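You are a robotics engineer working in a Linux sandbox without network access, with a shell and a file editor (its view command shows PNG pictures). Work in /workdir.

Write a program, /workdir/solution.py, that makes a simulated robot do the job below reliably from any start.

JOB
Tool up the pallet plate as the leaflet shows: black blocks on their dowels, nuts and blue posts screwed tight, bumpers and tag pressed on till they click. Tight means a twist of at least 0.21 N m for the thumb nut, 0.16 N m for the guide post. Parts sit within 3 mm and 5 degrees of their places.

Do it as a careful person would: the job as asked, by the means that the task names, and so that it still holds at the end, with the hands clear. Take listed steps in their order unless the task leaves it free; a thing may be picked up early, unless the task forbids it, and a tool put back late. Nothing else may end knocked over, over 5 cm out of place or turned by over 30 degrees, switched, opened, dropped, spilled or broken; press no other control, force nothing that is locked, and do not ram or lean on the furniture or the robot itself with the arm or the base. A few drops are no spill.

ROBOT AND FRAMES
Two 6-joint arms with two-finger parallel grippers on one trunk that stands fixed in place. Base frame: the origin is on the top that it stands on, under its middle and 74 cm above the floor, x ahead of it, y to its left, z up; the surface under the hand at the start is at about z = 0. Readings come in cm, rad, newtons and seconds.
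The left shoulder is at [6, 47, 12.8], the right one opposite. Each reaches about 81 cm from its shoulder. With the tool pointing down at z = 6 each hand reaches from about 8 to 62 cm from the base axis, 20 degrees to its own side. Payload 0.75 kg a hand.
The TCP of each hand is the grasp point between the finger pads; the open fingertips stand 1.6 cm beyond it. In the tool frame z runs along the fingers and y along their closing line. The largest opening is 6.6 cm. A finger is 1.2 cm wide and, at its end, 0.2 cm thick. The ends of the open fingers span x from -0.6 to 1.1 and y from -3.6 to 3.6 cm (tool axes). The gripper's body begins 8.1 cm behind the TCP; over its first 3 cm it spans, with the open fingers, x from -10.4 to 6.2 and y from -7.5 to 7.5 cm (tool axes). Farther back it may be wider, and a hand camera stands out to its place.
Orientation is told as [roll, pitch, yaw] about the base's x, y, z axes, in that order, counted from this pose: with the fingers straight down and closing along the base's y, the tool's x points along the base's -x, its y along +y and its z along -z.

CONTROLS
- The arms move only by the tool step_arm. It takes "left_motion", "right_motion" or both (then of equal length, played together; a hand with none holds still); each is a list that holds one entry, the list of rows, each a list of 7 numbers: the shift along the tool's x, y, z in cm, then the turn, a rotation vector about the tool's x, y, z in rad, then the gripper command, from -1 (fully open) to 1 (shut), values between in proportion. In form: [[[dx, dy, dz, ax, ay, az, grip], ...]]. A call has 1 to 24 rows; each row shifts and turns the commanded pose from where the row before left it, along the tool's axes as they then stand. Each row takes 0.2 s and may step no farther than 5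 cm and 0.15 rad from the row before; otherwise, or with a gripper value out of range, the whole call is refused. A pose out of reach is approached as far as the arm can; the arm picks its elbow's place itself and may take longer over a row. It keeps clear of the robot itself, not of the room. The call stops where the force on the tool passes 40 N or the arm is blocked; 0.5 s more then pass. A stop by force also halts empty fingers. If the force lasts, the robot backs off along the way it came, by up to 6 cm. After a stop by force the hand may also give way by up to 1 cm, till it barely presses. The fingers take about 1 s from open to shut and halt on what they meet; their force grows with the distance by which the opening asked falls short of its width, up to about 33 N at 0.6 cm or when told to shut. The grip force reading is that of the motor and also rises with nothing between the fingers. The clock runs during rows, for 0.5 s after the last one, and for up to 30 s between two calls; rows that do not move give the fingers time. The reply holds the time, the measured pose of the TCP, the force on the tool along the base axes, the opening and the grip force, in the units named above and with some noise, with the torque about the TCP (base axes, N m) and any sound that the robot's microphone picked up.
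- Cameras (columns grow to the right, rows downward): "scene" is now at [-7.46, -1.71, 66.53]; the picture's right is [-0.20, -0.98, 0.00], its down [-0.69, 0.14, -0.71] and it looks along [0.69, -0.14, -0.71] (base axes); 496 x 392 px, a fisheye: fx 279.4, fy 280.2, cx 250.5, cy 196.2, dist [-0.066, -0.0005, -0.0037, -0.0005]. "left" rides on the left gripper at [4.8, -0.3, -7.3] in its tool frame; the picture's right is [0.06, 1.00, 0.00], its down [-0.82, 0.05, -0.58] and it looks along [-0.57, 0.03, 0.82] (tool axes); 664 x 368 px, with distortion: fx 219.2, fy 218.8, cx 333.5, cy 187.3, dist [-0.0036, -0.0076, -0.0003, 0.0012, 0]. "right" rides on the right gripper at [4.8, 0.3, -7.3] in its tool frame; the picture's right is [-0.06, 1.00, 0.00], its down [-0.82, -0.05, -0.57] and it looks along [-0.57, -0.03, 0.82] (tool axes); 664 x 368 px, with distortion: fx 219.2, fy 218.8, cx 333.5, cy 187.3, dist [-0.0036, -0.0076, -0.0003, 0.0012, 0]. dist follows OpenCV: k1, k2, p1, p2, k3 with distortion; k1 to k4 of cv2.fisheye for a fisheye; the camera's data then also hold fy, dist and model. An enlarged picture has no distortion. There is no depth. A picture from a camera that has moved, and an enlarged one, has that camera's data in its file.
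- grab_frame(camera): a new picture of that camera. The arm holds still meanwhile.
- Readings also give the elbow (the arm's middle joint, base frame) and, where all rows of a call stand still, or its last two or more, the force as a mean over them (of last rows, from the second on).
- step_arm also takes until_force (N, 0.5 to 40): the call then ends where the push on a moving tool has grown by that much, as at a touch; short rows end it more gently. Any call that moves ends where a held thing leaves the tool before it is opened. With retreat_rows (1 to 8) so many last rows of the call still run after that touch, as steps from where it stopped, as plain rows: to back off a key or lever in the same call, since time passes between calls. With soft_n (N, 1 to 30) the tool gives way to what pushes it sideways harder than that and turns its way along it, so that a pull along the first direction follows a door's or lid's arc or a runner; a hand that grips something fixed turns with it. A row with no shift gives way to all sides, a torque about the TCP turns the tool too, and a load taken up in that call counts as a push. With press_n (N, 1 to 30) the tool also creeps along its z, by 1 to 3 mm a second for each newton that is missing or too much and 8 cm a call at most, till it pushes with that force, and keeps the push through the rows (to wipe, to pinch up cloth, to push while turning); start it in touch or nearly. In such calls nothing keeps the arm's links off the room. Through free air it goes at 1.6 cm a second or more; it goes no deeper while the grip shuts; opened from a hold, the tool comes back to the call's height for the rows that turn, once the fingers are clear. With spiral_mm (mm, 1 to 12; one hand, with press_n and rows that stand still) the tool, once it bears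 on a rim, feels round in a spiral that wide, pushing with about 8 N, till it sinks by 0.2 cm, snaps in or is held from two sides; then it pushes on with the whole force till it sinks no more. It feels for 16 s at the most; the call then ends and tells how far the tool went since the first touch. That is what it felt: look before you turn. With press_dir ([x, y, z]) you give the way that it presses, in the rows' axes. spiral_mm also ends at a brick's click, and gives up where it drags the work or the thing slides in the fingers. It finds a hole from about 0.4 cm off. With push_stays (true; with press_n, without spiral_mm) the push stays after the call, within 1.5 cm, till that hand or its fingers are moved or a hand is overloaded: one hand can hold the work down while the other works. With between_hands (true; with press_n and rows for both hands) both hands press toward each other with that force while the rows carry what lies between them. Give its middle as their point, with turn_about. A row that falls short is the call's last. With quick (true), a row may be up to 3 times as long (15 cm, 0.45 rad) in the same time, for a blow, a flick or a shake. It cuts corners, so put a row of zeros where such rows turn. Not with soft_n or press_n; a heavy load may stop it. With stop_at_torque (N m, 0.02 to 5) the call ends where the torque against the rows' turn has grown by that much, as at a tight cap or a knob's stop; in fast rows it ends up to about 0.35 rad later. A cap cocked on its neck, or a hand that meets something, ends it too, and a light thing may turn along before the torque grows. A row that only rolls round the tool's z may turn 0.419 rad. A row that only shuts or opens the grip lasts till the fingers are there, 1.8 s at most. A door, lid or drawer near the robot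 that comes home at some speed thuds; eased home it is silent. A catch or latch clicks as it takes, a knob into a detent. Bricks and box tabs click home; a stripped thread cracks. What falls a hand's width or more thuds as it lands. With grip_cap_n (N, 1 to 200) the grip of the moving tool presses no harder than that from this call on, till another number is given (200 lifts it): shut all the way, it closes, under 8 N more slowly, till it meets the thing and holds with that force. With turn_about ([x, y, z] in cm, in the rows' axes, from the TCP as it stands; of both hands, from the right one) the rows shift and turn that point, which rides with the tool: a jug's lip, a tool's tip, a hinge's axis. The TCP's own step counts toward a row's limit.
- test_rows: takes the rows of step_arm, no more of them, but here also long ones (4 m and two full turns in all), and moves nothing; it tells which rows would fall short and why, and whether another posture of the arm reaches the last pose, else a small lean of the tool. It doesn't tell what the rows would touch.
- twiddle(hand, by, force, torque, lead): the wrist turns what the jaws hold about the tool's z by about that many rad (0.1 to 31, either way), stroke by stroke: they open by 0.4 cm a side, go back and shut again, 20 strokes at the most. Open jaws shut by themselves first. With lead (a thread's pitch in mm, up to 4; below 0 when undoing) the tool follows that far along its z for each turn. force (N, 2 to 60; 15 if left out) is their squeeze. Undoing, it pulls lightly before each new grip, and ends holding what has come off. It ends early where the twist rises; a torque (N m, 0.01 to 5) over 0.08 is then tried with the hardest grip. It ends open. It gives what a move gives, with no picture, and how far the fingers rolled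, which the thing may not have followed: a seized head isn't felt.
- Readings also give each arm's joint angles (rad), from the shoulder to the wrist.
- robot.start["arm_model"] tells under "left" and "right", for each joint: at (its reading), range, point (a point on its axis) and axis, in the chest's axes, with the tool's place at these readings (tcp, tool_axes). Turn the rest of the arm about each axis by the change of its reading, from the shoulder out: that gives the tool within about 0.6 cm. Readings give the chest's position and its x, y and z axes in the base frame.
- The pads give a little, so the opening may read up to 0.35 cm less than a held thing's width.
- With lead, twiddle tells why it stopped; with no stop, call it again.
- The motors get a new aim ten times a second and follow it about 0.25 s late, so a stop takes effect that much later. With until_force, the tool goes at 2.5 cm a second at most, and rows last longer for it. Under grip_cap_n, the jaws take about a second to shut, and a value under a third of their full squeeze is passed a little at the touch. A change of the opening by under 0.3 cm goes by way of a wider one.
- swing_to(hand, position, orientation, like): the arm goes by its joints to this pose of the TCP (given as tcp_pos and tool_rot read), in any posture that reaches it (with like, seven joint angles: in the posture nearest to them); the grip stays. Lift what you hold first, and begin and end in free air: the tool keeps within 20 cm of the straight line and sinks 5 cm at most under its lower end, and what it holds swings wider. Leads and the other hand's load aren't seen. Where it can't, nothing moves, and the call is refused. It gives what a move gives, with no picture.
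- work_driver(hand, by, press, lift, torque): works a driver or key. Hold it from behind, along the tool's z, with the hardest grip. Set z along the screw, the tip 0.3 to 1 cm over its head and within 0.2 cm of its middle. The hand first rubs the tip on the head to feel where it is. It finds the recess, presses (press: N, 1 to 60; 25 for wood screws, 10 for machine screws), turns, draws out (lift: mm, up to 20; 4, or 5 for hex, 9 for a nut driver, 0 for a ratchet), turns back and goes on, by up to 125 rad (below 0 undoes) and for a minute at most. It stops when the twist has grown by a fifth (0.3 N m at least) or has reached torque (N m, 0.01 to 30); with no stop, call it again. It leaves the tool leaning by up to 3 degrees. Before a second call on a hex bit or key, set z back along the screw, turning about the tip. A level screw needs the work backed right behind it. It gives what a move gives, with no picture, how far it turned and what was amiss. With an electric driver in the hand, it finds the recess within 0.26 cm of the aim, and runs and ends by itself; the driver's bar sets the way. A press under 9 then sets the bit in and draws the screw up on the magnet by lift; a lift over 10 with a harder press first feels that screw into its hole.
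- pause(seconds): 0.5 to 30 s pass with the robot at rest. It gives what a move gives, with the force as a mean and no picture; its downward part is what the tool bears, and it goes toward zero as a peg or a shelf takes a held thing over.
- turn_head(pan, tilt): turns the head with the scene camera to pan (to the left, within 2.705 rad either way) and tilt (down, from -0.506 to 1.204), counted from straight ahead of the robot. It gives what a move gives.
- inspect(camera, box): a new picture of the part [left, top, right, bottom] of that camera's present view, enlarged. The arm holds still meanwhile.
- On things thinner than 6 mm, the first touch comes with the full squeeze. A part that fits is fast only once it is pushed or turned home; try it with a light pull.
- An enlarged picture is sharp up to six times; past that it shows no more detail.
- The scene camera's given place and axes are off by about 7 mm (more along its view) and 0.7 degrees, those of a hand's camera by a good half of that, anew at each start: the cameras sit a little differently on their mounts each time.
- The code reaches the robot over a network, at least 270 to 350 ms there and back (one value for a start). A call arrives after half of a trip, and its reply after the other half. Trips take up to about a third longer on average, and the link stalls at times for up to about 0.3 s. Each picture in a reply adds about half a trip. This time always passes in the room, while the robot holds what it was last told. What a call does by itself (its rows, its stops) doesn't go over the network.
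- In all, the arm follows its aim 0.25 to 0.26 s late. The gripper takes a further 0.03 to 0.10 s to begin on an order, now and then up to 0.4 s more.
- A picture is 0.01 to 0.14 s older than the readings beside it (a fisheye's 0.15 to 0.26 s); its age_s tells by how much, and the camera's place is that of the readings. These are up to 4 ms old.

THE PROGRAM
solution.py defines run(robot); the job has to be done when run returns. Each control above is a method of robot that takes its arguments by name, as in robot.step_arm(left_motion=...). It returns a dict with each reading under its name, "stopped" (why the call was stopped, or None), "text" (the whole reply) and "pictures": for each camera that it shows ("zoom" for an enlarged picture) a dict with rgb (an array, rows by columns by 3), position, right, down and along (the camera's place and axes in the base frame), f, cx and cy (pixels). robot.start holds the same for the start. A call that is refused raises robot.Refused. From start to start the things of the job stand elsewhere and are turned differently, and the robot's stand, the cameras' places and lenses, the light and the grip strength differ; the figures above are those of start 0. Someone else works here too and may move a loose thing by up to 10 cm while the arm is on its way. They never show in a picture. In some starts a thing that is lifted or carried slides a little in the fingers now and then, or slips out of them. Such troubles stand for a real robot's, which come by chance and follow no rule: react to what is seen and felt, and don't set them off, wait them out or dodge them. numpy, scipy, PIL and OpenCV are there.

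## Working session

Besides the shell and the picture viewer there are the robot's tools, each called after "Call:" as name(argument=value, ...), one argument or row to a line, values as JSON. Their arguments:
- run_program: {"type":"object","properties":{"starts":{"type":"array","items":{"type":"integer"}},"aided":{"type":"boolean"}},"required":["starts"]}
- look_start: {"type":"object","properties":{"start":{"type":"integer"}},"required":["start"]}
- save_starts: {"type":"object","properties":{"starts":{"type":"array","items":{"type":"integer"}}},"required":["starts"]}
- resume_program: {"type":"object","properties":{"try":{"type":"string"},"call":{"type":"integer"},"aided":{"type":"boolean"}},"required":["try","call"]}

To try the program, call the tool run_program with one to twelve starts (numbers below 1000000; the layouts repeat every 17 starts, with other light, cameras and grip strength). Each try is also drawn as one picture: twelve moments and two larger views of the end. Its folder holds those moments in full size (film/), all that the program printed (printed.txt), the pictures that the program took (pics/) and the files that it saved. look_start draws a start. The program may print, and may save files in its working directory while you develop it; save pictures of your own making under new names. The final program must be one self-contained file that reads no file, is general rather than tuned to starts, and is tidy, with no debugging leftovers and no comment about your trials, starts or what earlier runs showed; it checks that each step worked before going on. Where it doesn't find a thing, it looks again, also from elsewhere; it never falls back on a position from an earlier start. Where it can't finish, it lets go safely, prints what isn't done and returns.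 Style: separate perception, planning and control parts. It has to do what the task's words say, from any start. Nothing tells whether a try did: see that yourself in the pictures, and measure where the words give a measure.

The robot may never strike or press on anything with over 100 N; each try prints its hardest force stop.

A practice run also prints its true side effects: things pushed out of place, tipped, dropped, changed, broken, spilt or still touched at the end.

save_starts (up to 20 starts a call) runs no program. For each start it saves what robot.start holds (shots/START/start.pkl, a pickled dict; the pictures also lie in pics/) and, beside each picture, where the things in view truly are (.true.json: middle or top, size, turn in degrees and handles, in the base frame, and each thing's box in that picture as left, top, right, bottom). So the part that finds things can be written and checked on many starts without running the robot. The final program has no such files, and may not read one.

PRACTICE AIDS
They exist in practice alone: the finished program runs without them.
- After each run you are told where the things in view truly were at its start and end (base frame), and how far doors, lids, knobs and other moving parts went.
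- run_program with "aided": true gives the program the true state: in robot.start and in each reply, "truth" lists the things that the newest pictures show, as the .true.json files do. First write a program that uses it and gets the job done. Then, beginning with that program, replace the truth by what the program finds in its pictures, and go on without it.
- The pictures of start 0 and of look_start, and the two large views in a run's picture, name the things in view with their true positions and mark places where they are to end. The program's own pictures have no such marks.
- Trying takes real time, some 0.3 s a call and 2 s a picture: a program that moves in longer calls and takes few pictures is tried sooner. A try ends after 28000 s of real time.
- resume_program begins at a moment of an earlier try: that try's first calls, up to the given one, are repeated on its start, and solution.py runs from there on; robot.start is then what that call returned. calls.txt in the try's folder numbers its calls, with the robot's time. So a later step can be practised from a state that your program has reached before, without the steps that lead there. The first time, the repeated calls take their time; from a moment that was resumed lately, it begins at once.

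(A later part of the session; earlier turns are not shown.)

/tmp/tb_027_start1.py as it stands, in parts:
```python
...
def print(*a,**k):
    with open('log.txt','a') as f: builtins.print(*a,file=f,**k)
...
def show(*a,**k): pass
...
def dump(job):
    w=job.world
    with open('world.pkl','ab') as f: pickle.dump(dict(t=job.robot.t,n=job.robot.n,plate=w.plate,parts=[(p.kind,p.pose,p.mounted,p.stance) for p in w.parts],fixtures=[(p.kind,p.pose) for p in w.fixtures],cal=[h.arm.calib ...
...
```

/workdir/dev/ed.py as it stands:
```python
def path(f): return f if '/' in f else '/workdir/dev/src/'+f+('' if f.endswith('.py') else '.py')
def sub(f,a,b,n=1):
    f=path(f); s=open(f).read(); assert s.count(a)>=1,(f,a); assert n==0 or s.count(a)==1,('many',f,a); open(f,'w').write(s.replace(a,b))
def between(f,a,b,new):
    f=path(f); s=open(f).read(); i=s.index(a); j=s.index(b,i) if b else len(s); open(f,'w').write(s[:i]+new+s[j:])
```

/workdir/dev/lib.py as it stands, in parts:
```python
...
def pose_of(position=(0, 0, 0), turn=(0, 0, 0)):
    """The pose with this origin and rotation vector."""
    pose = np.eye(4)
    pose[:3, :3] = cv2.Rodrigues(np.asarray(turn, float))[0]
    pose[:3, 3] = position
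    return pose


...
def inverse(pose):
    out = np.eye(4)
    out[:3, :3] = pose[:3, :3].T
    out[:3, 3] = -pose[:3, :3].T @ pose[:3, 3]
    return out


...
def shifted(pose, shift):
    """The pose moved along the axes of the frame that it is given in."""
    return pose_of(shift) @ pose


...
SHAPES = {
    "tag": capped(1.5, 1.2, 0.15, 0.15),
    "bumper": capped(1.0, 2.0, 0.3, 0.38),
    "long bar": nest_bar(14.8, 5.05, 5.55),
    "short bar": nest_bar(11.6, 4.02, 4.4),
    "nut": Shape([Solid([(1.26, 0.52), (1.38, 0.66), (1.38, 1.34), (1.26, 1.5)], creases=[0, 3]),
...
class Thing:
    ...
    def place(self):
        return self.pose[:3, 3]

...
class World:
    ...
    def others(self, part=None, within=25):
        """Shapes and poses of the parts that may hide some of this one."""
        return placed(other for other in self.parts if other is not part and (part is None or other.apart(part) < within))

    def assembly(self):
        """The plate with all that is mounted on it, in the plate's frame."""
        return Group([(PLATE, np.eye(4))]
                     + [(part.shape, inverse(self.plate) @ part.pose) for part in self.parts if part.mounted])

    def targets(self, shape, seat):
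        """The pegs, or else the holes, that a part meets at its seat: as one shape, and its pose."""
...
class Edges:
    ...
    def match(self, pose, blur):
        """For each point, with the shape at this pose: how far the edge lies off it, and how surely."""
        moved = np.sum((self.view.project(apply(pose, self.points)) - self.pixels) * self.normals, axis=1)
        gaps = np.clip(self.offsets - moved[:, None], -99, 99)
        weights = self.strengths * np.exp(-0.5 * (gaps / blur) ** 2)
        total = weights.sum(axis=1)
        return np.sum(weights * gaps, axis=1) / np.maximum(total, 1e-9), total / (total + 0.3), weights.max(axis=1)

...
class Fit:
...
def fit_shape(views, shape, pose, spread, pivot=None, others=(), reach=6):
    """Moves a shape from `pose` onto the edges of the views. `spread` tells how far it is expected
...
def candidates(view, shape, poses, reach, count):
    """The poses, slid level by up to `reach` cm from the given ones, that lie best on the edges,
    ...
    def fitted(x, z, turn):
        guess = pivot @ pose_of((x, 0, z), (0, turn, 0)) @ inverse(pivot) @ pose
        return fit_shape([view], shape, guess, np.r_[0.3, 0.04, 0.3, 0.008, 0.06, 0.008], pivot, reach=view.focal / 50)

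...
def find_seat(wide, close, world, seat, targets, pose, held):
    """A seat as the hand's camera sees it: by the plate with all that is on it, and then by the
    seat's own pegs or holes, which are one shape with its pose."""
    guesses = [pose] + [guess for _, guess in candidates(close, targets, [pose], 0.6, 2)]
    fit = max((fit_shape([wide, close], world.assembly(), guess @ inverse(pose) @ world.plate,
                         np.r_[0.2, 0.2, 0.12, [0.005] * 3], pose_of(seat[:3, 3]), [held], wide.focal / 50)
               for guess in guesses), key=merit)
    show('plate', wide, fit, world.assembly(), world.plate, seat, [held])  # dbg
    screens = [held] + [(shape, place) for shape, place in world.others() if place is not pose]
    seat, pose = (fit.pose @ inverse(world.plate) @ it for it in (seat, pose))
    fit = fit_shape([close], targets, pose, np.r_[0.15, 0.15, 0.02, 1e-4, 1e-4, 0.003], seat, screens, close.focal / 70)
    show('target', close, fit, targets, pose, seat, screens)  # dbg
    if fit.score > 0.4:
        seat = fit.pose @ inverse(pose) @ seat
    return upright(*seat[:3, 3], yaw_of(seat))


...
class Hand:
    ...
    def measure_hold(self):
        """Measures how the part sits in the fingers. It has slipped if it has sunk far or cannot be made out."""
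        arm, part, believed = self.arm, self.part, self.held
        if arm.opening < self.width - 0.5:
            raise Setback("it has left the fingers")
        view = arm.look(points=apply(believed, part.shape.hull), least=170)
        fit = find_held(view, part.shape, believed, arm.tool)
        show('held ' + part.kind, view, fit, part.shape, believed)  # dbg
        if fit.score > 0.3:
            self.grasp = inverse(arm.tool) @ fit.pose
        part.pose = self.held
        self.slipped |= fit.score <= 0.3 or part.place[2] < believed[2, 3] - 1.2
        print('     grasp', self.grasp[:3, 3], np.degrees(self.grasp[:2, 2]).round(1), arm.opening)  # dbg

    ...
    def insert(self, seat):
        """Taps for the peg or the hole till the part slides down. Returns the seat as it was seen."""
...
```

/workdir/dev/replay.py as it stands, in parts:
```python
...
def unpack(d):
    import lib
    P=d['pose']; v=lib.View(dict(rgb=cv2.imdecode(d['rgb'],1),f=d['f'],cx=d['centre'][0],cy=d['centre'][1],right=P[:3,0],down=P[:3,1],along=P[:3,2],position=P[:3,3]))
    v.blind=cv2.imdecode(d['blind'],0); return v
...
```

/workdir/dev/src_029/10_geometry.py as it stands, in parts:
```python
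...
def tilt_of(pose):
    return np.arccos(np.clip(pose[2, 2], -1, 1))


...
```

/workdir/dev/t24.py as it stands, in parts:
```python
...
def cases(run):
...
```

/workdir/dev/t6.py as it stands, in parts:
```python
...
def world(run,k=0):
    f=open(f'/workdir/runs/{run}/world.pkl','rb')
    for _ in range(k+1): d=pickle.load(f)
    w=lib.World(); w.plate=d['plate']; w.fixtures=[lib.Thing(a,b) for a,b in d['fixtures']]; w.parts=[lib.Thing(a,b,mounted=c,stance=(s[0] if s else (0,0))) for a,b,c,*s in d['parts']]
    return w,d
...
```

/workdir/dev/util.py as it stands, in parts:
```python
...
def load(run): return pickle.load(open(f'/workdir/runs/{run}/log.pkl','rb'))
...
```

View /workdir/view/a.png

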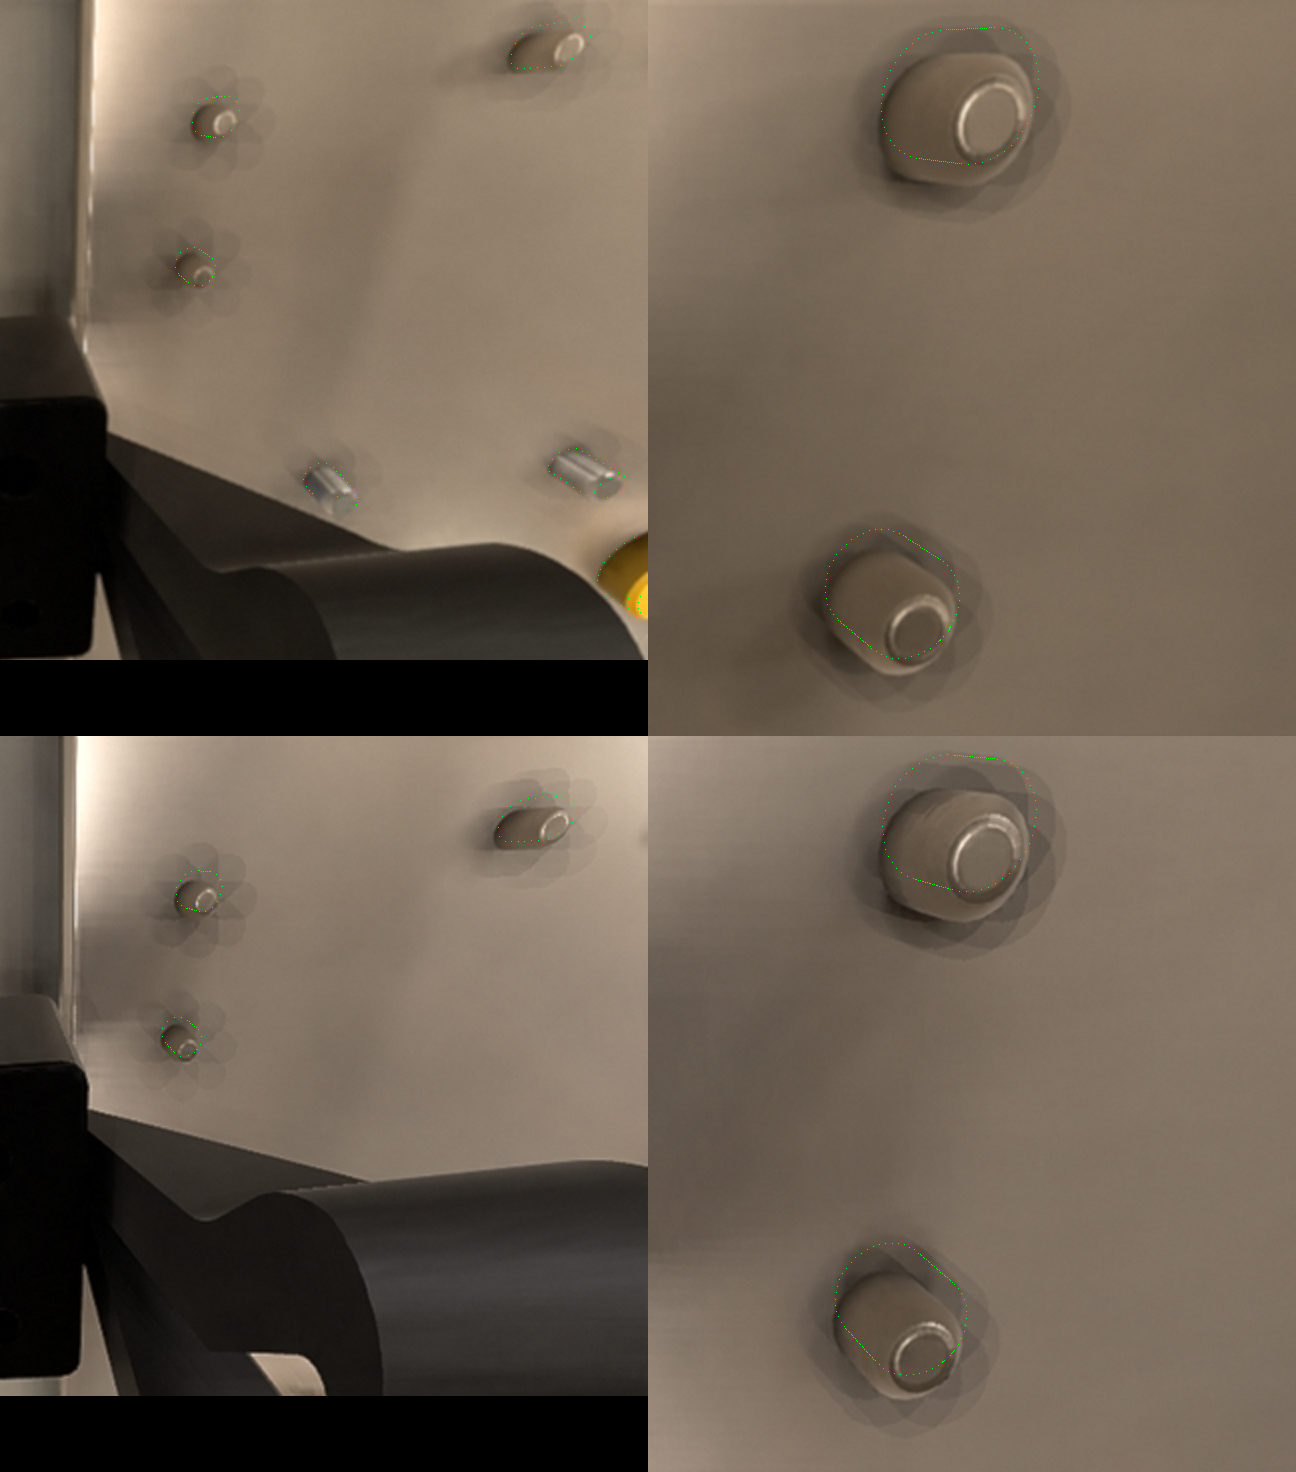

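```bash
cd /workdir; cat > dev/t25.py <<'E'
import sys; sys.path.insert(0,'dev')
from t24 import *
import time
lib.show=lambda *a,**k:None
def find_seat2(wide, close, world, seat, targets, pose, held, grid):
    guesses = [pose] + [guess for _, guess in candidates(close, targets, [pose], 0.6, 2)]
    if grid: guesses += [shifted(pose,(x,y,0)) for x in grid for y in grid if x or y]
    fit = max((fit_shape([wide, close], world.assembly(), guess @ inverse(pose) @ world.plate,
                         np.r_[0.2, 0.2, 0.12, [0.005] * 3], pose_of(seat[:3, 3]), [held], wide.focal / 50)
               for guess in guesses), key=merit)
    s1=fit.score
    screens = [held] + [(shape, place) for shape, place in world.others() if place is not pose]
    seat, pose = (fit.pose @ inverse(world.plate) @ it for it in (seat, pose))
    fit = fit_shape([close], targets, pose, np.r_[0.15, 0.15, 0.02, 1e-4, 1e-4, 0.003], seat, screens, close.focal / 70)
    if fit.score > 0.4:
        seat = fit.pose @ inverse(pose) @ seat
    return seat[:3,3],s1,fit.score
out=[]
for run in sys.argv[2:]:
    for c in cases(run):
        if c['wide']['score']>0.5 or not c['taps']: continue
        w,seat=c['world'],c['seat']; wide,close=unpack(c['wide']),unpack(c['close']); targets,pose=w.targets(SHAPES[c['kind']],seat); held=(SHAPES[c['kind']],c['held'])
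        a=find_seat2(wide,close,w,seat,targets,pose,held,None); t=time.time(); b=find_seat2(wide,close,w,seat,targets,pose,held,(-0.24,-0.12,0,0.12,0.24))
        true=a[0]+c['taps'][-1]/10; ok=c['taps'][-1][2]<4
        if np.abs(a[0]-b[0]).max()>0.03: print(run,c['kind'],len(c['taps']),ok,'%.2f %.2f'%a[1:],((a[0]-true)*10).round(1),'-> %.2f %.2f'%b[1:],((b[0]-true)*10).round(1),'prior',((seat[:3,3]-true)*10).round(1),'%.1fs'%(time.time()-t),flush=True)
        out.append((c['kind'],ok,a[0]-true,b[0]-true,seat[:3,3]-true,a[1],b[1]))
pickle.dump(out,open(sys.argv[1],'wb'))
E
R=$(ls runs | grep "^0\(23\|27\|29\|30\)_"); A=$(echo "$R" | awk 'NR%2'); B=$(echo "$R" | awk 'NR%2==0')
(timeout 570 python3 dev/t25.py /tmp/a.pkl $A > /tmp/a.txt 2>&1 & timeout 570 python3 dev/t25.py /tmp/b.pkl $B > /tmp/b.txt 2>&1; wait); cat /tmp/a.txt /tmp/b.txt | cut -c1-170
python3 - <<'E'
import pickle,numpy as np
o=pickle.load(open('/tmp/a.pkl','rb'))+pickle.load(open('/tmp/b.pkl','rb'))
for k in set(x[0] for x in o):
    v=[x for x in o if x[0]==k and x[1]]
    print(k,len(v),*[(np.sqrt(np.mean([x[i]**2 for x in v],0))*10).round(2) for i in (2,3,4)],np.percentile([x[5] for x in v],[0,25,50]).round(2),np.percentile([x[6] for x in v],[0,25,50]).round(2))
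E
```

```text
023_start34 bumper 4 False 0.46 0.49 [  1.    0.7 -14.3] -> 0.77 0.80 [  0.8  -2.3 -11.1] prior [  1.3  -0.3 -13. ] 3.1s
023_start36 bumper 1 True 0.49 0.62 [ 0.   0.  -1.2] -> 0.65 0.65 [-0.1  0.2 -0.6] prior [-1.2  0.7 -1.6] 3.8s
023_start38 bumper 1 True 0.34 0.32 [1.2 0.  0.5] -> 0.74 0.82 [-0.3 -0.2  0.8] prior [ 2.   1.  -0.4] 3.3s
023_start40 bumper 1 True 0.40 0.62 [ 0.  -0.4  1.1] -> 0.64 0.67 [ 0.2 -0.  -0.6] prior [ 1.3  1.1 -0.2] 3.2s
023_start43 bumper 1 True 0.39 0.39 [1.5 0.7 0. ] -> 0.76 0.90 [ 0.2 -0.3  0.1] prior [ 1.8  0.8 -1.3] 2.8s
027_start11 low block 1 True 0.31 0.46 [ 0.2 -0.2 -1.1] -> 0.60 0.68 [ 0.2 -0.2  0.3] prior [ 0.9  0.4 -0. ] 12.7s
027_start16 low block 4 False 0.30 0.28 [-1.1 -0.9 -6. ] -> 0.59 0.60 [ -2.6   1.4 -10.6] prior [-0.9  2.  -9.6] 10.8s
027_start38 bumper 1 True 0.44 0.60 [ 0.1 -0.5 -1.6] -> 0.73 0.67 [ 0.2 -0.3 -0.9] prior [-0.4  1.3 -2.3] 3.7s
027_start8 low block 1 True 0.37 0.59 [ 0.1 -0.7  1.5] -> 0.63 0.68 [-0.1 -0.5  0.6] prior [1.  0.  0.7] 10.1s
029_start1 bumper 1 True 0.44 0.69 [ 0.  -0.7 -1. ] -> 0.76 0.83 [-0.4 -0.4  0.5] prior [-0.1  1.  -2.3] 2.6s
029_start1 low block 1 True 0.26 0.49 [0.4 0.  1.2] -> 0.61 0.63 [ 0.   0.2 -0.2] prior [ 1.2  0.6 -0. ] 10.9s
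029_start28 bumper 1 True 0.48 0.43 [-0.5  0.7 -0.1] -> 0.56 0.50 [-0.6  0.8  0.9] prior [0.  1.6 0.2] 3.1s
029_start38 bumper 1 True 0.40 0.48 [ 0.  -0.3 -2.1] -> 0.68 0.59 [ 0.2 -0.1 -1.1] prior [-0.8  1.2 -2.5] 3.1s
029_start5 bumper 1 True 0.46 0.87 [0.2 0.5 1.2] -> 0.79 0.89 [0.3 0.4 0.6] prior [ 2.  -0.1  0.7] 2.7s
030_start10 low block 1 True 0.32 0.34 [ 1.3 -1.9  3.2] -> 0.62 0.71 [ 0.1 -0.7 -0.1] prior [1.4 0.  0. ] 12.2s
030_start2 low block 1 True 0.21 0.20 [-0.8 -2.  -2.1] -> 0.55 0.61 [ 0.2 -0.7  0.4] prior [1.6 0.2 0.1] 13.0s
030_start3 bumper 1 True 0.36 0.62 [-0.1  0.1 -1.5] -> 0.67 0.65 [-0.   0.2 -0.7] prior [-1.1  1.4 -2.1] 2.8s
030_start7 bumper 3 True 0.45 0.30 [-1.  -1.4 -1.2] -> 0.78 0.86 [-0.4  0.   0.8] prior [ 0.3  1.1 -0.9] 2.4s
030_start7 low block 1 True 0.28 0.36 [0.6 0.7 3. ] -> 0.65 0.67 [ 0.  -0.8  0.3] prior [1.4 0.  0.5] 9.7s
023_start35 bumper 1 True 0.35 0.40 [-0.5  1.3  0.2] -> 0.71 0.79 [-0.1 -0.7 -0.2] prior [-0.1  1.  -2.3] 4.5s
023_start35 bumper 1 True 0.37 0.41 [ 1.6 -0.8  0.2] -> 0.62 0.64 [-0.3  0.  -0.2] prior [-1.3 -0.3 -1.6] 3.8s
023_start35 bumper 1 True 0.34 0.45 [-1.9 -0.1  1.2] -> 0.77 0.89 [ 0.1 -0.6  0.5] prior [ 1.6 -0.2 -0.3] 3.4s
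023_start39 bumper 1 True 0.27 0.22 [ 1.7  0.7 -1.5] -> 0.74 0.83 [ 0.4  0.3 -0.7] prior [ 2.5  0.9 -0.4] 2.8s
023_start41 bumper 1 True 0.46 0.80 [-0.3 -0.3  1. ] -> 0.69 0.81 [-0.1  0.  -0.4] prior [ 0.7  1.8 -0.9] 2.7s
023_start41 bumper 1 True 0.32 0.21 [1.3 0.2 1. ] -> 0.73 0.85 [ 0.1 -0.4  0.4] prior [0.8 0.2 0.3] 4.6s
023_start41 low block 1 True 0.24 0.61 [ 0.2 -0.9  1.5] -> 0.62 0.66 [ 0.  -0.8  0.6] prior [0.7 0.1 0.8] 12.7s
023_start45 bumper 2 True 0.41 0.54 [ 0.  -1.3  1.8] -> 0.65 0.67 [ 0.1 -0.7 -0.5] prior [ 0.   1.1 -0.5] 3.5s
023_start45 bumper 3 True 0.37 0.28 [-3.1  2.1  0.3] -> 0.78 0.62 [ 0.4 -0.2 -1. ] prior [-1.3  1.4 -1.5] 4.0s
023_start50 bumper 2 True 0.29 0.33 [-2.   1.5 -1.1] -> 0.66 0.78 [-0.5 -0.2  0.8] prior [-1.5  1.5 -0.7] 3.4s
023_start50 bumper 3 True 0.29 0.25 [-1.   3.1  0.2] -> 0.50 0.36 [ 1.1  2.1 -0.9] prior [-0.7  3.2 -1.3] 4.1s
023_start50 bumper 1 True 0.20 0.50 [-0.5  1.8  1.1] -> 0.66 0.67 [-0.2  0.3 -0.2] prior [1.3 0.9 0.3] 4.2s
023_start50 low block 1 True 0.22 0.26 [1.1 0.1 1.4] -> 0.57 0.63 [-0.2 -1.1  0.6] prior [ 1.4 -0.1  1.2] 12.1s
027_start12 bumper 1 True 0.32 0.48 [-0.6  1.6  1.6] -> 0.75 0.90 [0.1 0.8 0.5] prior [2.6 0.7 0.3] 2.6s
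027_start2 bumper 1 True 0.36 0.57 [-0.2  0.1 -0.8] -> 0.64 0.59 [0.  0.4 0.3] prior [-1.4  1.5 -0.7] 3.0s
027_start5 bumper 2 True 0.37 0.32 [ 0.6  2.3 -0.2] -> 0.70 0.63 [ 0.8  0.2 -0.5] prior [ 0.8  2.1 -1.8] 3.0s
027_start9 bumper 2 True 0.35 0.40 [-2.3  0.9 -1.2] -> 0.86 0.87 [-0.   0.6 -0.7] prior [-1.6  0.  -1.3] 3.9s
029_start2 low block 1 True 0.28 0.53 [ 0.4 -0.3  1. ] -> 0.52 0.59 [ 0.2 -0.2  0.3] prior [1.8 0.3 0.3] 10.9s
029_start29 bumper 1 True 0.31 0.19 [0.  2.9 1.9] -> 0.68 0.80 [0.1 0.8 0.7] prior [2.4 0.9 0.5] 3.2s
029_start29 bumper 1 True 0.46 0.54 [-1.1 -1.6 -0.8] -> 0.62 0.58 [-1.1 -1.5 -0.4] prior [-1.  -0.7 -2.5] 3.6s
030_start13 tag 1 True 0.34 0.31 [-1.4  0.   0.2] -> 0.84 0.83 [ 0.4  0.2 -0.3] prior [-1.9 -1.  -0.1] 2.5s
030_start6 bumper 1 True 0.34 0.58 [0.2 0.6 0.1] -> 0.73 0.65 [0.2 0.7 0.5] prior [-0.4  2.  -0.8] 3.5s
low block 11 [0.65 0.94 1.75] [0.21 0.61 0.41] [1.24 0.36 0.59] [0.21 0.24 0.28] [0.52 0.57 0.6 ]
tag 1 [1.4 0.  0.2] [0.38 0.16 0.35] [1.88 1.03 0.1 ] [0.34 0.34 0.34] [0.84 0.84 0.84]
bumper 35 [1.09 1.2  1.06] [0.48 0.64 0.66] [1.29 1.31 1.31] [0.2  0.33 0.37] [0.47 0.64 0.69]
```

```bash
cd /workdir; cat > /tmp/e.py <<'E'
import sys; sys.path.insert(0,'dev')
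from ed import *
between('40_find','''    guesses = [pose] + [guess for _, guess in candidates(close''','''    show('plate', wide''','''    def fitted(guess):
        return fit_shape([wide, close], assembly, guess @ inverse(pose) @ world.plate,
                         np.r_[0.2, 0.2, 0.12, [0.005] * 3], pose_of(seat[:3, 3]), [held], wide.focal / 50)

    assembly = world.assembly()
    fit = max(map(fitted, [pose] + [guess for _, guess in candidates(close, targets, [pose], 0.6, 2)]), key=merit)
    if fit.score < 0.5:
        shifts = itertools.product(np.linspace(-0.24, 0.24, 5), np.linspace(-0.24, 0.24, 5), [0])
        fit = max(fit, *(fitted(shifted(pose, shift)) for shift in shifts), key=merit)
''')
sub('80_hand','''        self.slipped |= fit.score <= 0.3 or part.place[2] < believed[2, 3] - 1.2
''','''        change = inverse(believed) @ part.pose
        self.slipped |= fit.score <= 0.3 or change[2, 3] < -1.2 or tilt_of(change) > 0.2
''')
sub('80_hand','It has slipped if it has sunk far or cannot be made out.','It has slipped if it has moved far or cannot be made out.')
E
python3 /tmp/e.py; python3 - <<'E'
import re,glob,numpy as np
for f in sorted(glob.glob('runs/02[1235679]_*/log.txt')):
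    for l in open(f):
        m=re.match(r' +#(\d+) held (.*?) score ([\d.]+) n (\d+) moved \[(.*?)\] \[(.*?)\]',l)
        if m:
            r=[float(x) for x in m[6].split()]
            if np.hypot(*r[:2])>9: print(f.split('/')[1],l.strip())
E
grep -n "def tilt_of" -A3 dev/src/10_geometry.py
```

```text
021_start1 #128 held low block score 0.41 n 240 moved [ -4.3  -5.4 -12.4] [-11.8   9.2   0.4]
021_start1 #129 held low block score 0.73 n 283 moved [-0.3  6.5 -2.7] [13.7  0.1 -0.7]
021_start5 #122 held short bar score 0.79 n 195 moved [ 2.2 -2.3  0.9] [-10.4  -9.4  -0.2]
021_start5 #123 held short bar score 0.78 n 215 moved [ 3.2 -0.1  1. ] [ -0.1 -19.4  -0.1]
021_start5 #146 held nut score 0.43 n 180 moved [-1.4 -0.6 -2. ] [ 10.2 -14.8   0. ]
022_start5 #109 held short bar score 0.79 n 193 moved [ 2.1 -2.   1.3] [-10.8  -9.7  -0.4]
023_start39 #77 held short bar score 0.72 n 164 moved [ 2.1 -2.   1. ] [-10.2  -9.4  -0.1]
023_start39 #78 held short bar score 0.78 n 195 moved [3.2 0.1 1.2] [  0.3 -21.   -0.1]
027_start0 #196 held low block score 0.63 n 340 moved [  0.6  -5.3 -10.2] [-15.6   0.2   0.3]
027_start5 #97 held short bar score 0.82 n 195 moved [ 2.4 -2.3  0.9] [-11.1 -10.   -0.1]
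027_start5 #98 held short bar score 0.77 n 187 moved [ 2.9 -0.1  1.5] [  0.1 -18.7   0. ]
029_start28 #55 held long bar score 0.84 n 129 moved [ 1.3  0.7 -5.3] [ 0.3 12.   1.6]
029_start5 #70 held short bar score 0.81 n 193 moved [ 2.1 -2.1  0.4] [-10.9  -9.9  -0.4]
029_start5 #71 held short bar score 0.80 n 221 moved [ 3.1 -0.1  1. ] [ -0.2 -19.3  -0.1]
67:def tilt_of(pose):
68-    return np.arccos(np.clip(pose[2, 2], -1, 1))
69-
70-
```

```bash
cd /workdir; cat > /tmp/e.py <<'E'
import sys; sys.path.insert(0,'dev')
from ed import *
sub('80_hand','''        change = inverse(believed) @ part.pose
        self.slipped |= fit.score <= 0.3 or change[2, 3] < -1.2 or tilt_of(change) > 0.2
''','''        self.slipped |= fit.score <= self.SURE or part.place[2] < believed[2, 3] - 1.2
''')
sub('80_hand','        if fit.score > 0.3:\n','        if fit.score > self.SURE:\n')
sub('80_hand','It has slipped if it has moved far or cannot be made out.','It has slipped if it has sunk far or cannot be made out.')
E
python3 /tmp/e.py; cat dev/src/00_head.py dev/src/42_survey.py dev/src/75_calibrate.py dev/src/52_calib.py dev/src/50_kin.py
```

```text
"""Tools up the pallet plate as its leaflet shows.

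Lengths are in cm and angles in rad; a pose is a 4 x 4 matrix. The file has five parts:
geometry, the shapes of the things, perception, planning and control, and the job on top of them.
"""
import itertools
import re
from contextlib import suppress
from dataclasses import dataclass, field, replace
from functools import cache, cached_property, partial

import cv2
import numpy as np
from scipy.optimize import least_squares
from scipy.spatial.transform import Rotation

cv2.setNumThreads(1)


class Setback(Exception):
    """A step did not work out; it may be tried anew."""


def find_leaflet(view, plate):
    """The pose of the leaflet's sheet, which leans on its stand behind the plate."""
    shape = SHAPES["leaflet"]
    poses = [plate @ upright(x, y, -PLATE_TOP, yaw) @ SHEET
             for x, y, yaw in itertools.product((14, 20), (-9, -3, 3, 9), np.linspace(-0.2, 0.2, 9))]
    fits = [fit_shape([view], shape, pose, np.r_[2, 2, 1, 0.02, 0.02, 0.05], pose_of(pose[:3, 3]), reach=8)
            for _, pose in candidates(view, shape, poses, 5, 4)]
    return max(fits, key=merit)


def tints(view, bench):
    """The kinds of parts that share a colour, each with a picture that is 1 where a pixel has that
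    colour, -1 where it has not, and 0 where it cannot be told. Colours count against the grey of
    the bench's pixels. Black may gleam, and steel mirrors anything pale."""
    image = cv2.GaussianBlur(view.rgb.astype(np.float32), (0, 0), 0.8)
    greys = image[bench[:, 1], bench[:, 0]]
    light = greys.mean(axis=1)
    image /= np.median(greys[light > 0.6 * np.percentile(light, 75)], axis=0) + 1
    red, green, blue = cv2.split(image)
    brightest = np.maximum(np.maximum(red, green), blue)
    warmth, yellowish = (red - blue) / (brightest + 0.1), green - blue > 0.6 * (red - blue)
    pale, glare = np.abs(warmth) < 0.42, (brightest > 1.6) | (view.rgb[..., 0] > 250)
    ground = cv2.medianBlur(np.uint8(np.minimum(100 * brightest, 255)), 61) / 100
    slope = np.sqrt(sum(np.mean(slope ** 2, axis=2) for slope in view.slopes))
    odd = cv2.morphologyEx(np.uint8((slope > 3) | (np.abs(brightest - ground) > 0.15)), cv2.MORPH_CLOSE, np.ones((5, 5)))
    masks = [(("post",), warmth < -0.45, False), (("bumper",), (warmth > 0.42) & ~yellowish, False),
             (("tag", *BARS), (warmth > 0.25) & yellowish, glare),
             (BLOCKS, pale & (brightest < 0.45), False), (BLOCKS, pale & (brightest < 0.72), False),
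             (STEEL, pale & (brightest > 0.25) & (odd > 0), pale & (brightest > 0.25))]
    return [(kinds, np.float32(np.where(mask, 1, unsure - 1.0) * (view.blind == 0))) for kinds, mask, unsure in masks]


def overlay(view, evidence, shape, pose, pixel):
    """Slides a shape's silhouette over a pixel to where it is best filled and framed by the
    evidence. Returns how well, 2 at best, and the shape's pose."""
    corners = view.project(apply(pose, shape.hull))
    span = np.ptp(corners, axis=0)
    zoom, rim = min(1.0, 40 / span.max()), 3
    origin = zoom * corners.min(axis=0) - rim
    inside = np.zeros((zoom * span[::-1] + 2 * rim + 2).astype(int), np.uint8)
    cv2.fillConvexPoly(inside, cv2.convexHull(np.round(zoom * corners - origin).astype(np.int32)), 1)
    frame = cv2.dilate(inside, np.ones((2 * rim + 1,) * 2)) - inside
    pattern = np.float32(inside / inside.sum() - frame / frame.sum())
    last = np.array(inside.shape[::-1]) - 1
    around = cv2.warpAffine(evidence, np.c_[zoom * np.eye(2), last - zoom * pixel], (2 * last + 1).tolist())
    _, score, _, corner = cv2.minMaxLoc(cv2.matchTemplate(around, pattern, cv2.TM_CCORR) - 4.0 * (inside[::-1, ::-1] == 0))
    middle = apply(pose, shape.middle)
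    shift = pixel + (corner - last - origin) / zoom
    return score, shifted(pose, view.on_level(view.project(middle) + shift, middle[2]) - middle)


def overlay_standing(view, world, evidence, form, pixel):
    """How well a part of this form matches the evidence at a pixel, and its pose."""
    shape, period = form.shape, form.handling.period

    def standing(pixel):
        level = world.level(view.on_level(pixel, shape.middle[2] + 1))
        return upright(*view.on_level(pixel, shape.middle[2] + level)[:2], level)

    pose = standing(pixel)
    if form.kind in STEEL:
        poses = [pose @ upright(0, 0, 0, turn) for turn in (turns(0, 48) if period else [0])]
        score, pose = candidates(view, shape, poses, 1.8, 1)[0]
        inside = view.project(apply(pose, 0.7 * shape.hull + 0.3 * shape.middle))
        return 2.0 * (score > 0.26 and np.mean(sample(evidence, inside[None]) < -0.5) < 0.12), pose
    for tried in (turns(0, 20)[:10], (-0.16, -0.08, 0, 0.08, 0.16)) if period else [[0]]:
        cover, pose = best_of(overlay(view, evidence, shape, pose @ upright(0, 0, 0, turn), pixel) for turn in tried)
        pose = standing(view.project(apply(pose, shape.middle))) @ upright(0, 0, 0, yaw_of(pose))
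        if cover < 0.6:
            break
    return cover, pose


def convincing(fit, form, cover):
    if form.kind in STEEL:
        return all_round(fit) > 0.27 if form.stance == LYING else fit.score > 0.45 and fit.count > 15
    return fit.score > 0.9 - 0.28 * cover and fit.count > 15


def identify(view, world, forms, evidence, pixel, found):
    """The parts of these forms that may be what shows at a pixel, each with its merit."""
    options = []
    for form in forms:
        cover, pose = overlay_standing(view, world, evidence, form, pixel)
        middle = apply(pose, form.shape.middle)
        behind = view.on_level(view.project(middle), 0.3)
        alike = [part for part in found if part.kind == form.kind or not form.doubtful]
        if cover > 0.9 and not hidden(view.eye, behind[None], placed(alike))[0]:
            fit = fit_standing(view, form, pose, placed(found), 0.4 * view.focal / np.linalg.norm(middle - view.eye) + 2)
            print('      ?', form.kind, form.stance, pixel, round(cover, 2), round(fit.score, 2), fit.count, fit.pose[:3, 3].round(1))  # dbg
            if convincing(fit, form, cover):
                seen = fit.pose if tilt_of(fit.pose) > 0.04 else upright(*fit.pose[:2, 3], pose[2, 3], yaw_of(fit.pose))
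                options.append((merit(fit) * cover, replace(form, pose=seen)))
    return options


def shows_whole(view, part):
    return view.sees(view.project(apply(part.pose, part.shape.hull * (1.15, 1.15, 1))), 1).mean() > 0.95


def bench_pixels(view, world):
    """A grid of the pixels that show the bench well enough, their places, and their sizes in cm."""
    pixels = np.moveaxis(np.mgrid[3:view.size[0] - 3:3, 3:view.size[1] - 3:3], 0, -1).reshape(-1, 2)
    points = view.on_level(pixels, 0.9)
    scale = np.linalg.norm(points - view.eye, axis=1) / view.focal
    on_bench = view.sees(pixels) & world.on_bench(points) & (scale < 0.17)
    return pixels[on_bench], points[on_bench], scale[on_bench]


def screens(world, kinds, fallen):
    """The things that may be mistaken for loose parts of these kinds, or have none of them on top."""
    things = [thing for thing in world.fixtures if thing.kind not in SLABS or (kinds == STEEL and not fallen)]
    things += [part for part in world.parts if part.mounted and (part.kind in kinds or not fallen)]
    return placed(things) + [(PLATE, world.plate)] * (kinds == STEEL)


def find_parts(view, world):
    """The loose parts that a picture shows on the bench."""
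    pixels, points, scale = bench_pixels(view, world)
    mounted, found = [part for part in world.parts if part.mounted], []
    for kinds, evidence in tints(view, pixels) if len(pixels) > 200 else ():
        forms = [form for kind in kinds for form in world.forms(kind)]
        depths = cv2.distanceTransform(np.uint8(evidence > 0), cv2.DIST_L2, 3)[pixels[:, 1], pixels[:, 0]] * scale
        seeds = np.flatnonzero(depths > 0.4)
        seeds = seeds[np.argsort(-depths[seeds])]
        known = screens(world, kinds, any(form.doubtful for form in forms)) + placed(found)
        seeds = seeds[~hidden(view.eye, points[seeds], known, 0.6)]
        for _ in range(20 if kinds == STEEL else 8):
            if not len(seeds):
                break
            spent = np.linalg.norm(points[seeds] - points[seeds[0]], axis=1) < 2 + depths[seeds[0]]
            options = identify(view, world, forms, evidence, pixels[seeds[0]], mounted + found)
            if option := best_of((worth, part) for worth, part in options if world.credible(part)):
                found.append(option[1])
                spent |= hidden(view.eye, points[seeds], placed(found[-1:]), 0.6)
            seeds = seeds[~spent]
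    return [part for part in found if shows_whole(view, part)]


def refresh(view, world):
    """Brings the world up to date with a picture from close by."""
    amiss = bool(world.missing())
    for part in world.parts:
        middle, others = apply(part.pose, part.shape.middle), world.others(part)
        if (not part.mounted and np.linalg.norm(middle - view.eye) < 0.12 * view.focal and shows_whole(view, part)
                and not hidden(view.eye, middle[None], others)[0]):
            fit = find_standing(view, part, others, 1.5)
            print('     track', part.kind, round(fit.score, 2), (fit.pose - part.pose)[:2, 3].round(1))  # dbg
            if fit.score > 0.4:
                part.pose = raised(levelled(fit.pose), part.pose[2, 3] - fit.pose[2, 3])
            amiss |= fit.score <= 0.4
    if amiss:
        world.note(find_parts(view, world))


class Head:
    PIVOT, REACH, HEIGHT, LOWEST = np.array([-18.5, 0]), 9.5, 65, 1.2

    def __init__(self, robot):
        self.robot = robot
        self.lens = View(robot.start["pictures"]["scene"])

    def look(self, place, span):
        """An enlarged picture that takes in so many cm about a place."""
        x, y = np.array(place[:2]) - self.PIVOT
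        ahead, below = np.hypot(x, y) - self.REACH, self.HEIGHT - place[2]
        down = np.arctan2(below, ahead)
        self.robot.turn_head(pan=float(np.arctan2(y, x)), tilt=float(min(down, self.LOWEST)))
        middle = self.lens.centre + (0, self.lens.focal * max(down - self.LOWEST, 0))
        half = self.lens.focal * np.arctan2(span / 2, np.hypot(ahead, below)) / 1.19
        box = np.clip([middle - half, middle + half], 0, self.lens.size).round().astype(int)
        return View(self.robot.inspect(camera="scene", box=box.ravel().tolist())["pictures"]["zoom"])


def calibrate(arm, plate):
    """Learns where the tool and its camera truly are, from the fingers and the plate as the camera sees them."""
    calibration = arm.calibration
    stations = [(-3, 9, 17, 0), (-2, 13, 17, -1.57), (-2, 5, 11, 0.87), (-1, 4, 10, -0.87), (-9, 17, 17, -0.7),
                (-5, 6, 16, -0.3), (-4, 12, 15, -1.1), (-3, 7, 12, 0.4), (-6, 10, 14, -0.5), (-2, 9, 13, 0.2)]
    for x, y, z, yaw in stations:
        arm.swing(arm.joints_for(plate @ tool_at(x, arm.side * y, z - PLATE_TOP, arm.side * yaw)))
        arm.settle()
        if calibration.seat is None:
            view = arm.look([215, 85, 455, 215])
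            view.pose, view.blind = calibration.mount, np.zeros_like(view.blind)
            seat, score = find_fingers(view, arm.opening)
            if score > 0.6:
                calibration.seat = seat
                refit(calibration)
            print("fingers", seat, round(score, 2))  # dbg
        view, known = arm.look([60, 0, 604, 300]), len(calibration.sightings)
        spread = np.r_[[1.1] * 3, [0.05] * 3] * max(0.4 ** known, 0.2)
        fit = find_plate(view, plate, spread, view.pose, 25 if known else 60)
        print("station", fit and (round(fit.score, 2), fit.count))  # dbg
        if fit and fit.score > 0.35:
            calibration.add_sighting(arm.joints, plate @ inverse(fit.pose) @ view.pose, fit.information)
            refit(calibration)
        if len(calibration.sightings) >= 5 and calibration.seat is not None:
            return
    raise Setback(f"the {arm.hand} hand's camera does not make out the plate")


class Calibration:
    """Where an arm's tool and camera truly are, given its joint readings.

    The unknowns are six joint offsets, the camera's seat on its mount, the shift of the arm's foot
    against the frame that the plate anchors, and the flex of shoulder and elbow under gravity."""

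    SPREAD = np.r_[0.015, 0.008, 0.008, 0.045, 0.025, 0.045, [0.35] * 3, [0.006] * 3,
                   1.5, 1.5, 0.15, 0.002, 0.002, 0.012, 0.012, 0.012]

    def __init__(self, chain, mount):
        self.chain = chain
        self.told_mount = mount
        self.values = np.zeros(len(self.SPREAD))
        self.sightings = []
        self.seat = None

    @property
    def mount(self):
        return self.told_mount @ from_twist(self.values[6:12])

    @property
    def foot(self):
        return from_twist(self.values[12:18])

    def offsets(self, joints):
        return self.values[:6] + np.r_[0, self.values[18:] * (self.chain.leverage(joints) - 1), 0, 0, 0]

    def tool(self, joints):
        return self.foot @ self.chain.forward(joints + self.offsets(joints))

    def joints(self, tool, near):
        """The readings at which the tool truly has this pose, or None."""
        true = self.chain.solve(inverse(self.foot) @ tool, near + self.values[:6])
        return None if true is None else true - self.offsets(true)

    def add_sighting(self, joints, camera, information):
        """The camera was seen to have this pose at these readings."""
        floor = np.diag([0.03] * 3 + [0.0015] * 3) ** 2
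        covariance = 0.5 * np.linalg.inv(information + 1e-2 * np.eye(6)) + floor
        self.sightings.append((joints, camera, np.linalg.inv(np.linalg.cholesky(covariance))))

    def misfits(self, values):
        """Takes on these values; returns how far they and the sightings are off, in standard deviations."""
        self.values = values
        rows = [weight @ twist_of(inverse(self.tool(joints) @ self.mount) @ camera)
                for joints, camera, weight in self.sightings]
        seat = [] if self.seat is None else (self.mount[:3, 3] - self.seat) / 0.05
        return np.concatenate([*rows, seat, values / self.SPREAD])


def refit(*calibrations):
    """Fits the unknowns of one arm, or of both, whose feet are then shifted alike."""
    def misfits(values):
        shares = values.reshape(len(calibrations), -1)
        unlike = (shares[0] - shares[-1])[12:18] / np.repeat([0.15, 0.003], 3)
        return np.concatenate([*map(Calibration.misfits, calibrations, shares), unlike])

    values = np.concatenate([calibration.values for calibration in calibrations])
    scale = np.tile(Calibration.SPREAD, len(calibrations))
    misfits(least_squares(misfits, values, x_scale=scale, loss="soft_l1", f_scale=2, ftol=1e-4).x)


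# ======================================================================================
# Planning: the arm's kinematics
# ======================================================================================

class Chain:
    """The six joints of one arm, from the model that the robot tells."""

    JOINTS = [0, 1, 3, 4, 5, 6]
    STRAIGHTEST = 0.5

    def __init__(self, model, chest):
        self.at = np.array(model["at"])[self.JOINTS]
        self.range = np.array(model["range"])[self.JOINTS]
        self.points = apply(chest, model["point"])[self.JOINTS]
        self.axes = unit(np.array(model["axis"])[self.JOINTS] @ chest[:3, :3].T)
        tool = pose_of(model["tcp"], Rotation.from_matrix(np.transpose(model["tool_axes"])).as_rotvec())
        self.tool = chest @ tool
        self.shoulder = self.points[1]
        self.handedness = np.where([1, 0, 0, 1, 0, 1], np.sign(self.axes[0, 2]), 1)

    def frames(self, joints):
        """The tool's pose, and each joint's point and axis."""
        motion = np.eye(4)
        points, axes = np.empty((6, 3)), np.empty((6, 3))
        for k, angle in enumerate(joints - self.at):
            points[k], axes[k] = apply(motion, self.points[k]), motion[:3, :3] @ self.axes[k]
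            turn = pose_of(turn=self.axes[k] * angle)
            turn[:3, 3] = self.points[k] - turn[:3, :3] @ self.points[k]
            motion = motion @ turn
        return motion @ self.tool, points, axes

    def forward(self, joints):
        return self.frames(joints)[0]

    def jacobian(self, joints):
        tool, points, axes = self.frames(joints)
        return np.c_[cross(axes, tool[:3, 3] - points), axes].T

    def solve(self, pose, joints):
        """The joint angles near `joints` that reach the pose, or None."""
        weights = np.array([1, 1, 1, 20, 20, 20])
        for _ in range(25):
            tool, points, axes = self.frames(joints)
            error = np.append(pose[:3, 3] - tool[:3, 3], twist_of(pose @ inverse(tool))[3:]) * weights
            if np.abs(error).max() < 2e-3:
                return joints
            rates = np.hstack([cross(axes, tool[:3, 3] - points), axes]) * weights
            step = np.linalg.solve(rates @ rates.T + 0.05 * np.eye(6), rates @ error)
            joints = joints + step / max(1, np.abs(step).max() / 0.5)
        return None

    def leverage(self, joints):
        """Gravity's pull on shoulder and elbow, 1 at a middling reach."""
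        points = self.frames(joints)[1]
        elbow, wrist = (np.linalg.norm(points[k, :2] - points[1, :2]) for k in (2, 4))
        return np.array([(wrist + 0.6 * elbow) / 54, (wrist - elbow) / 30])
```

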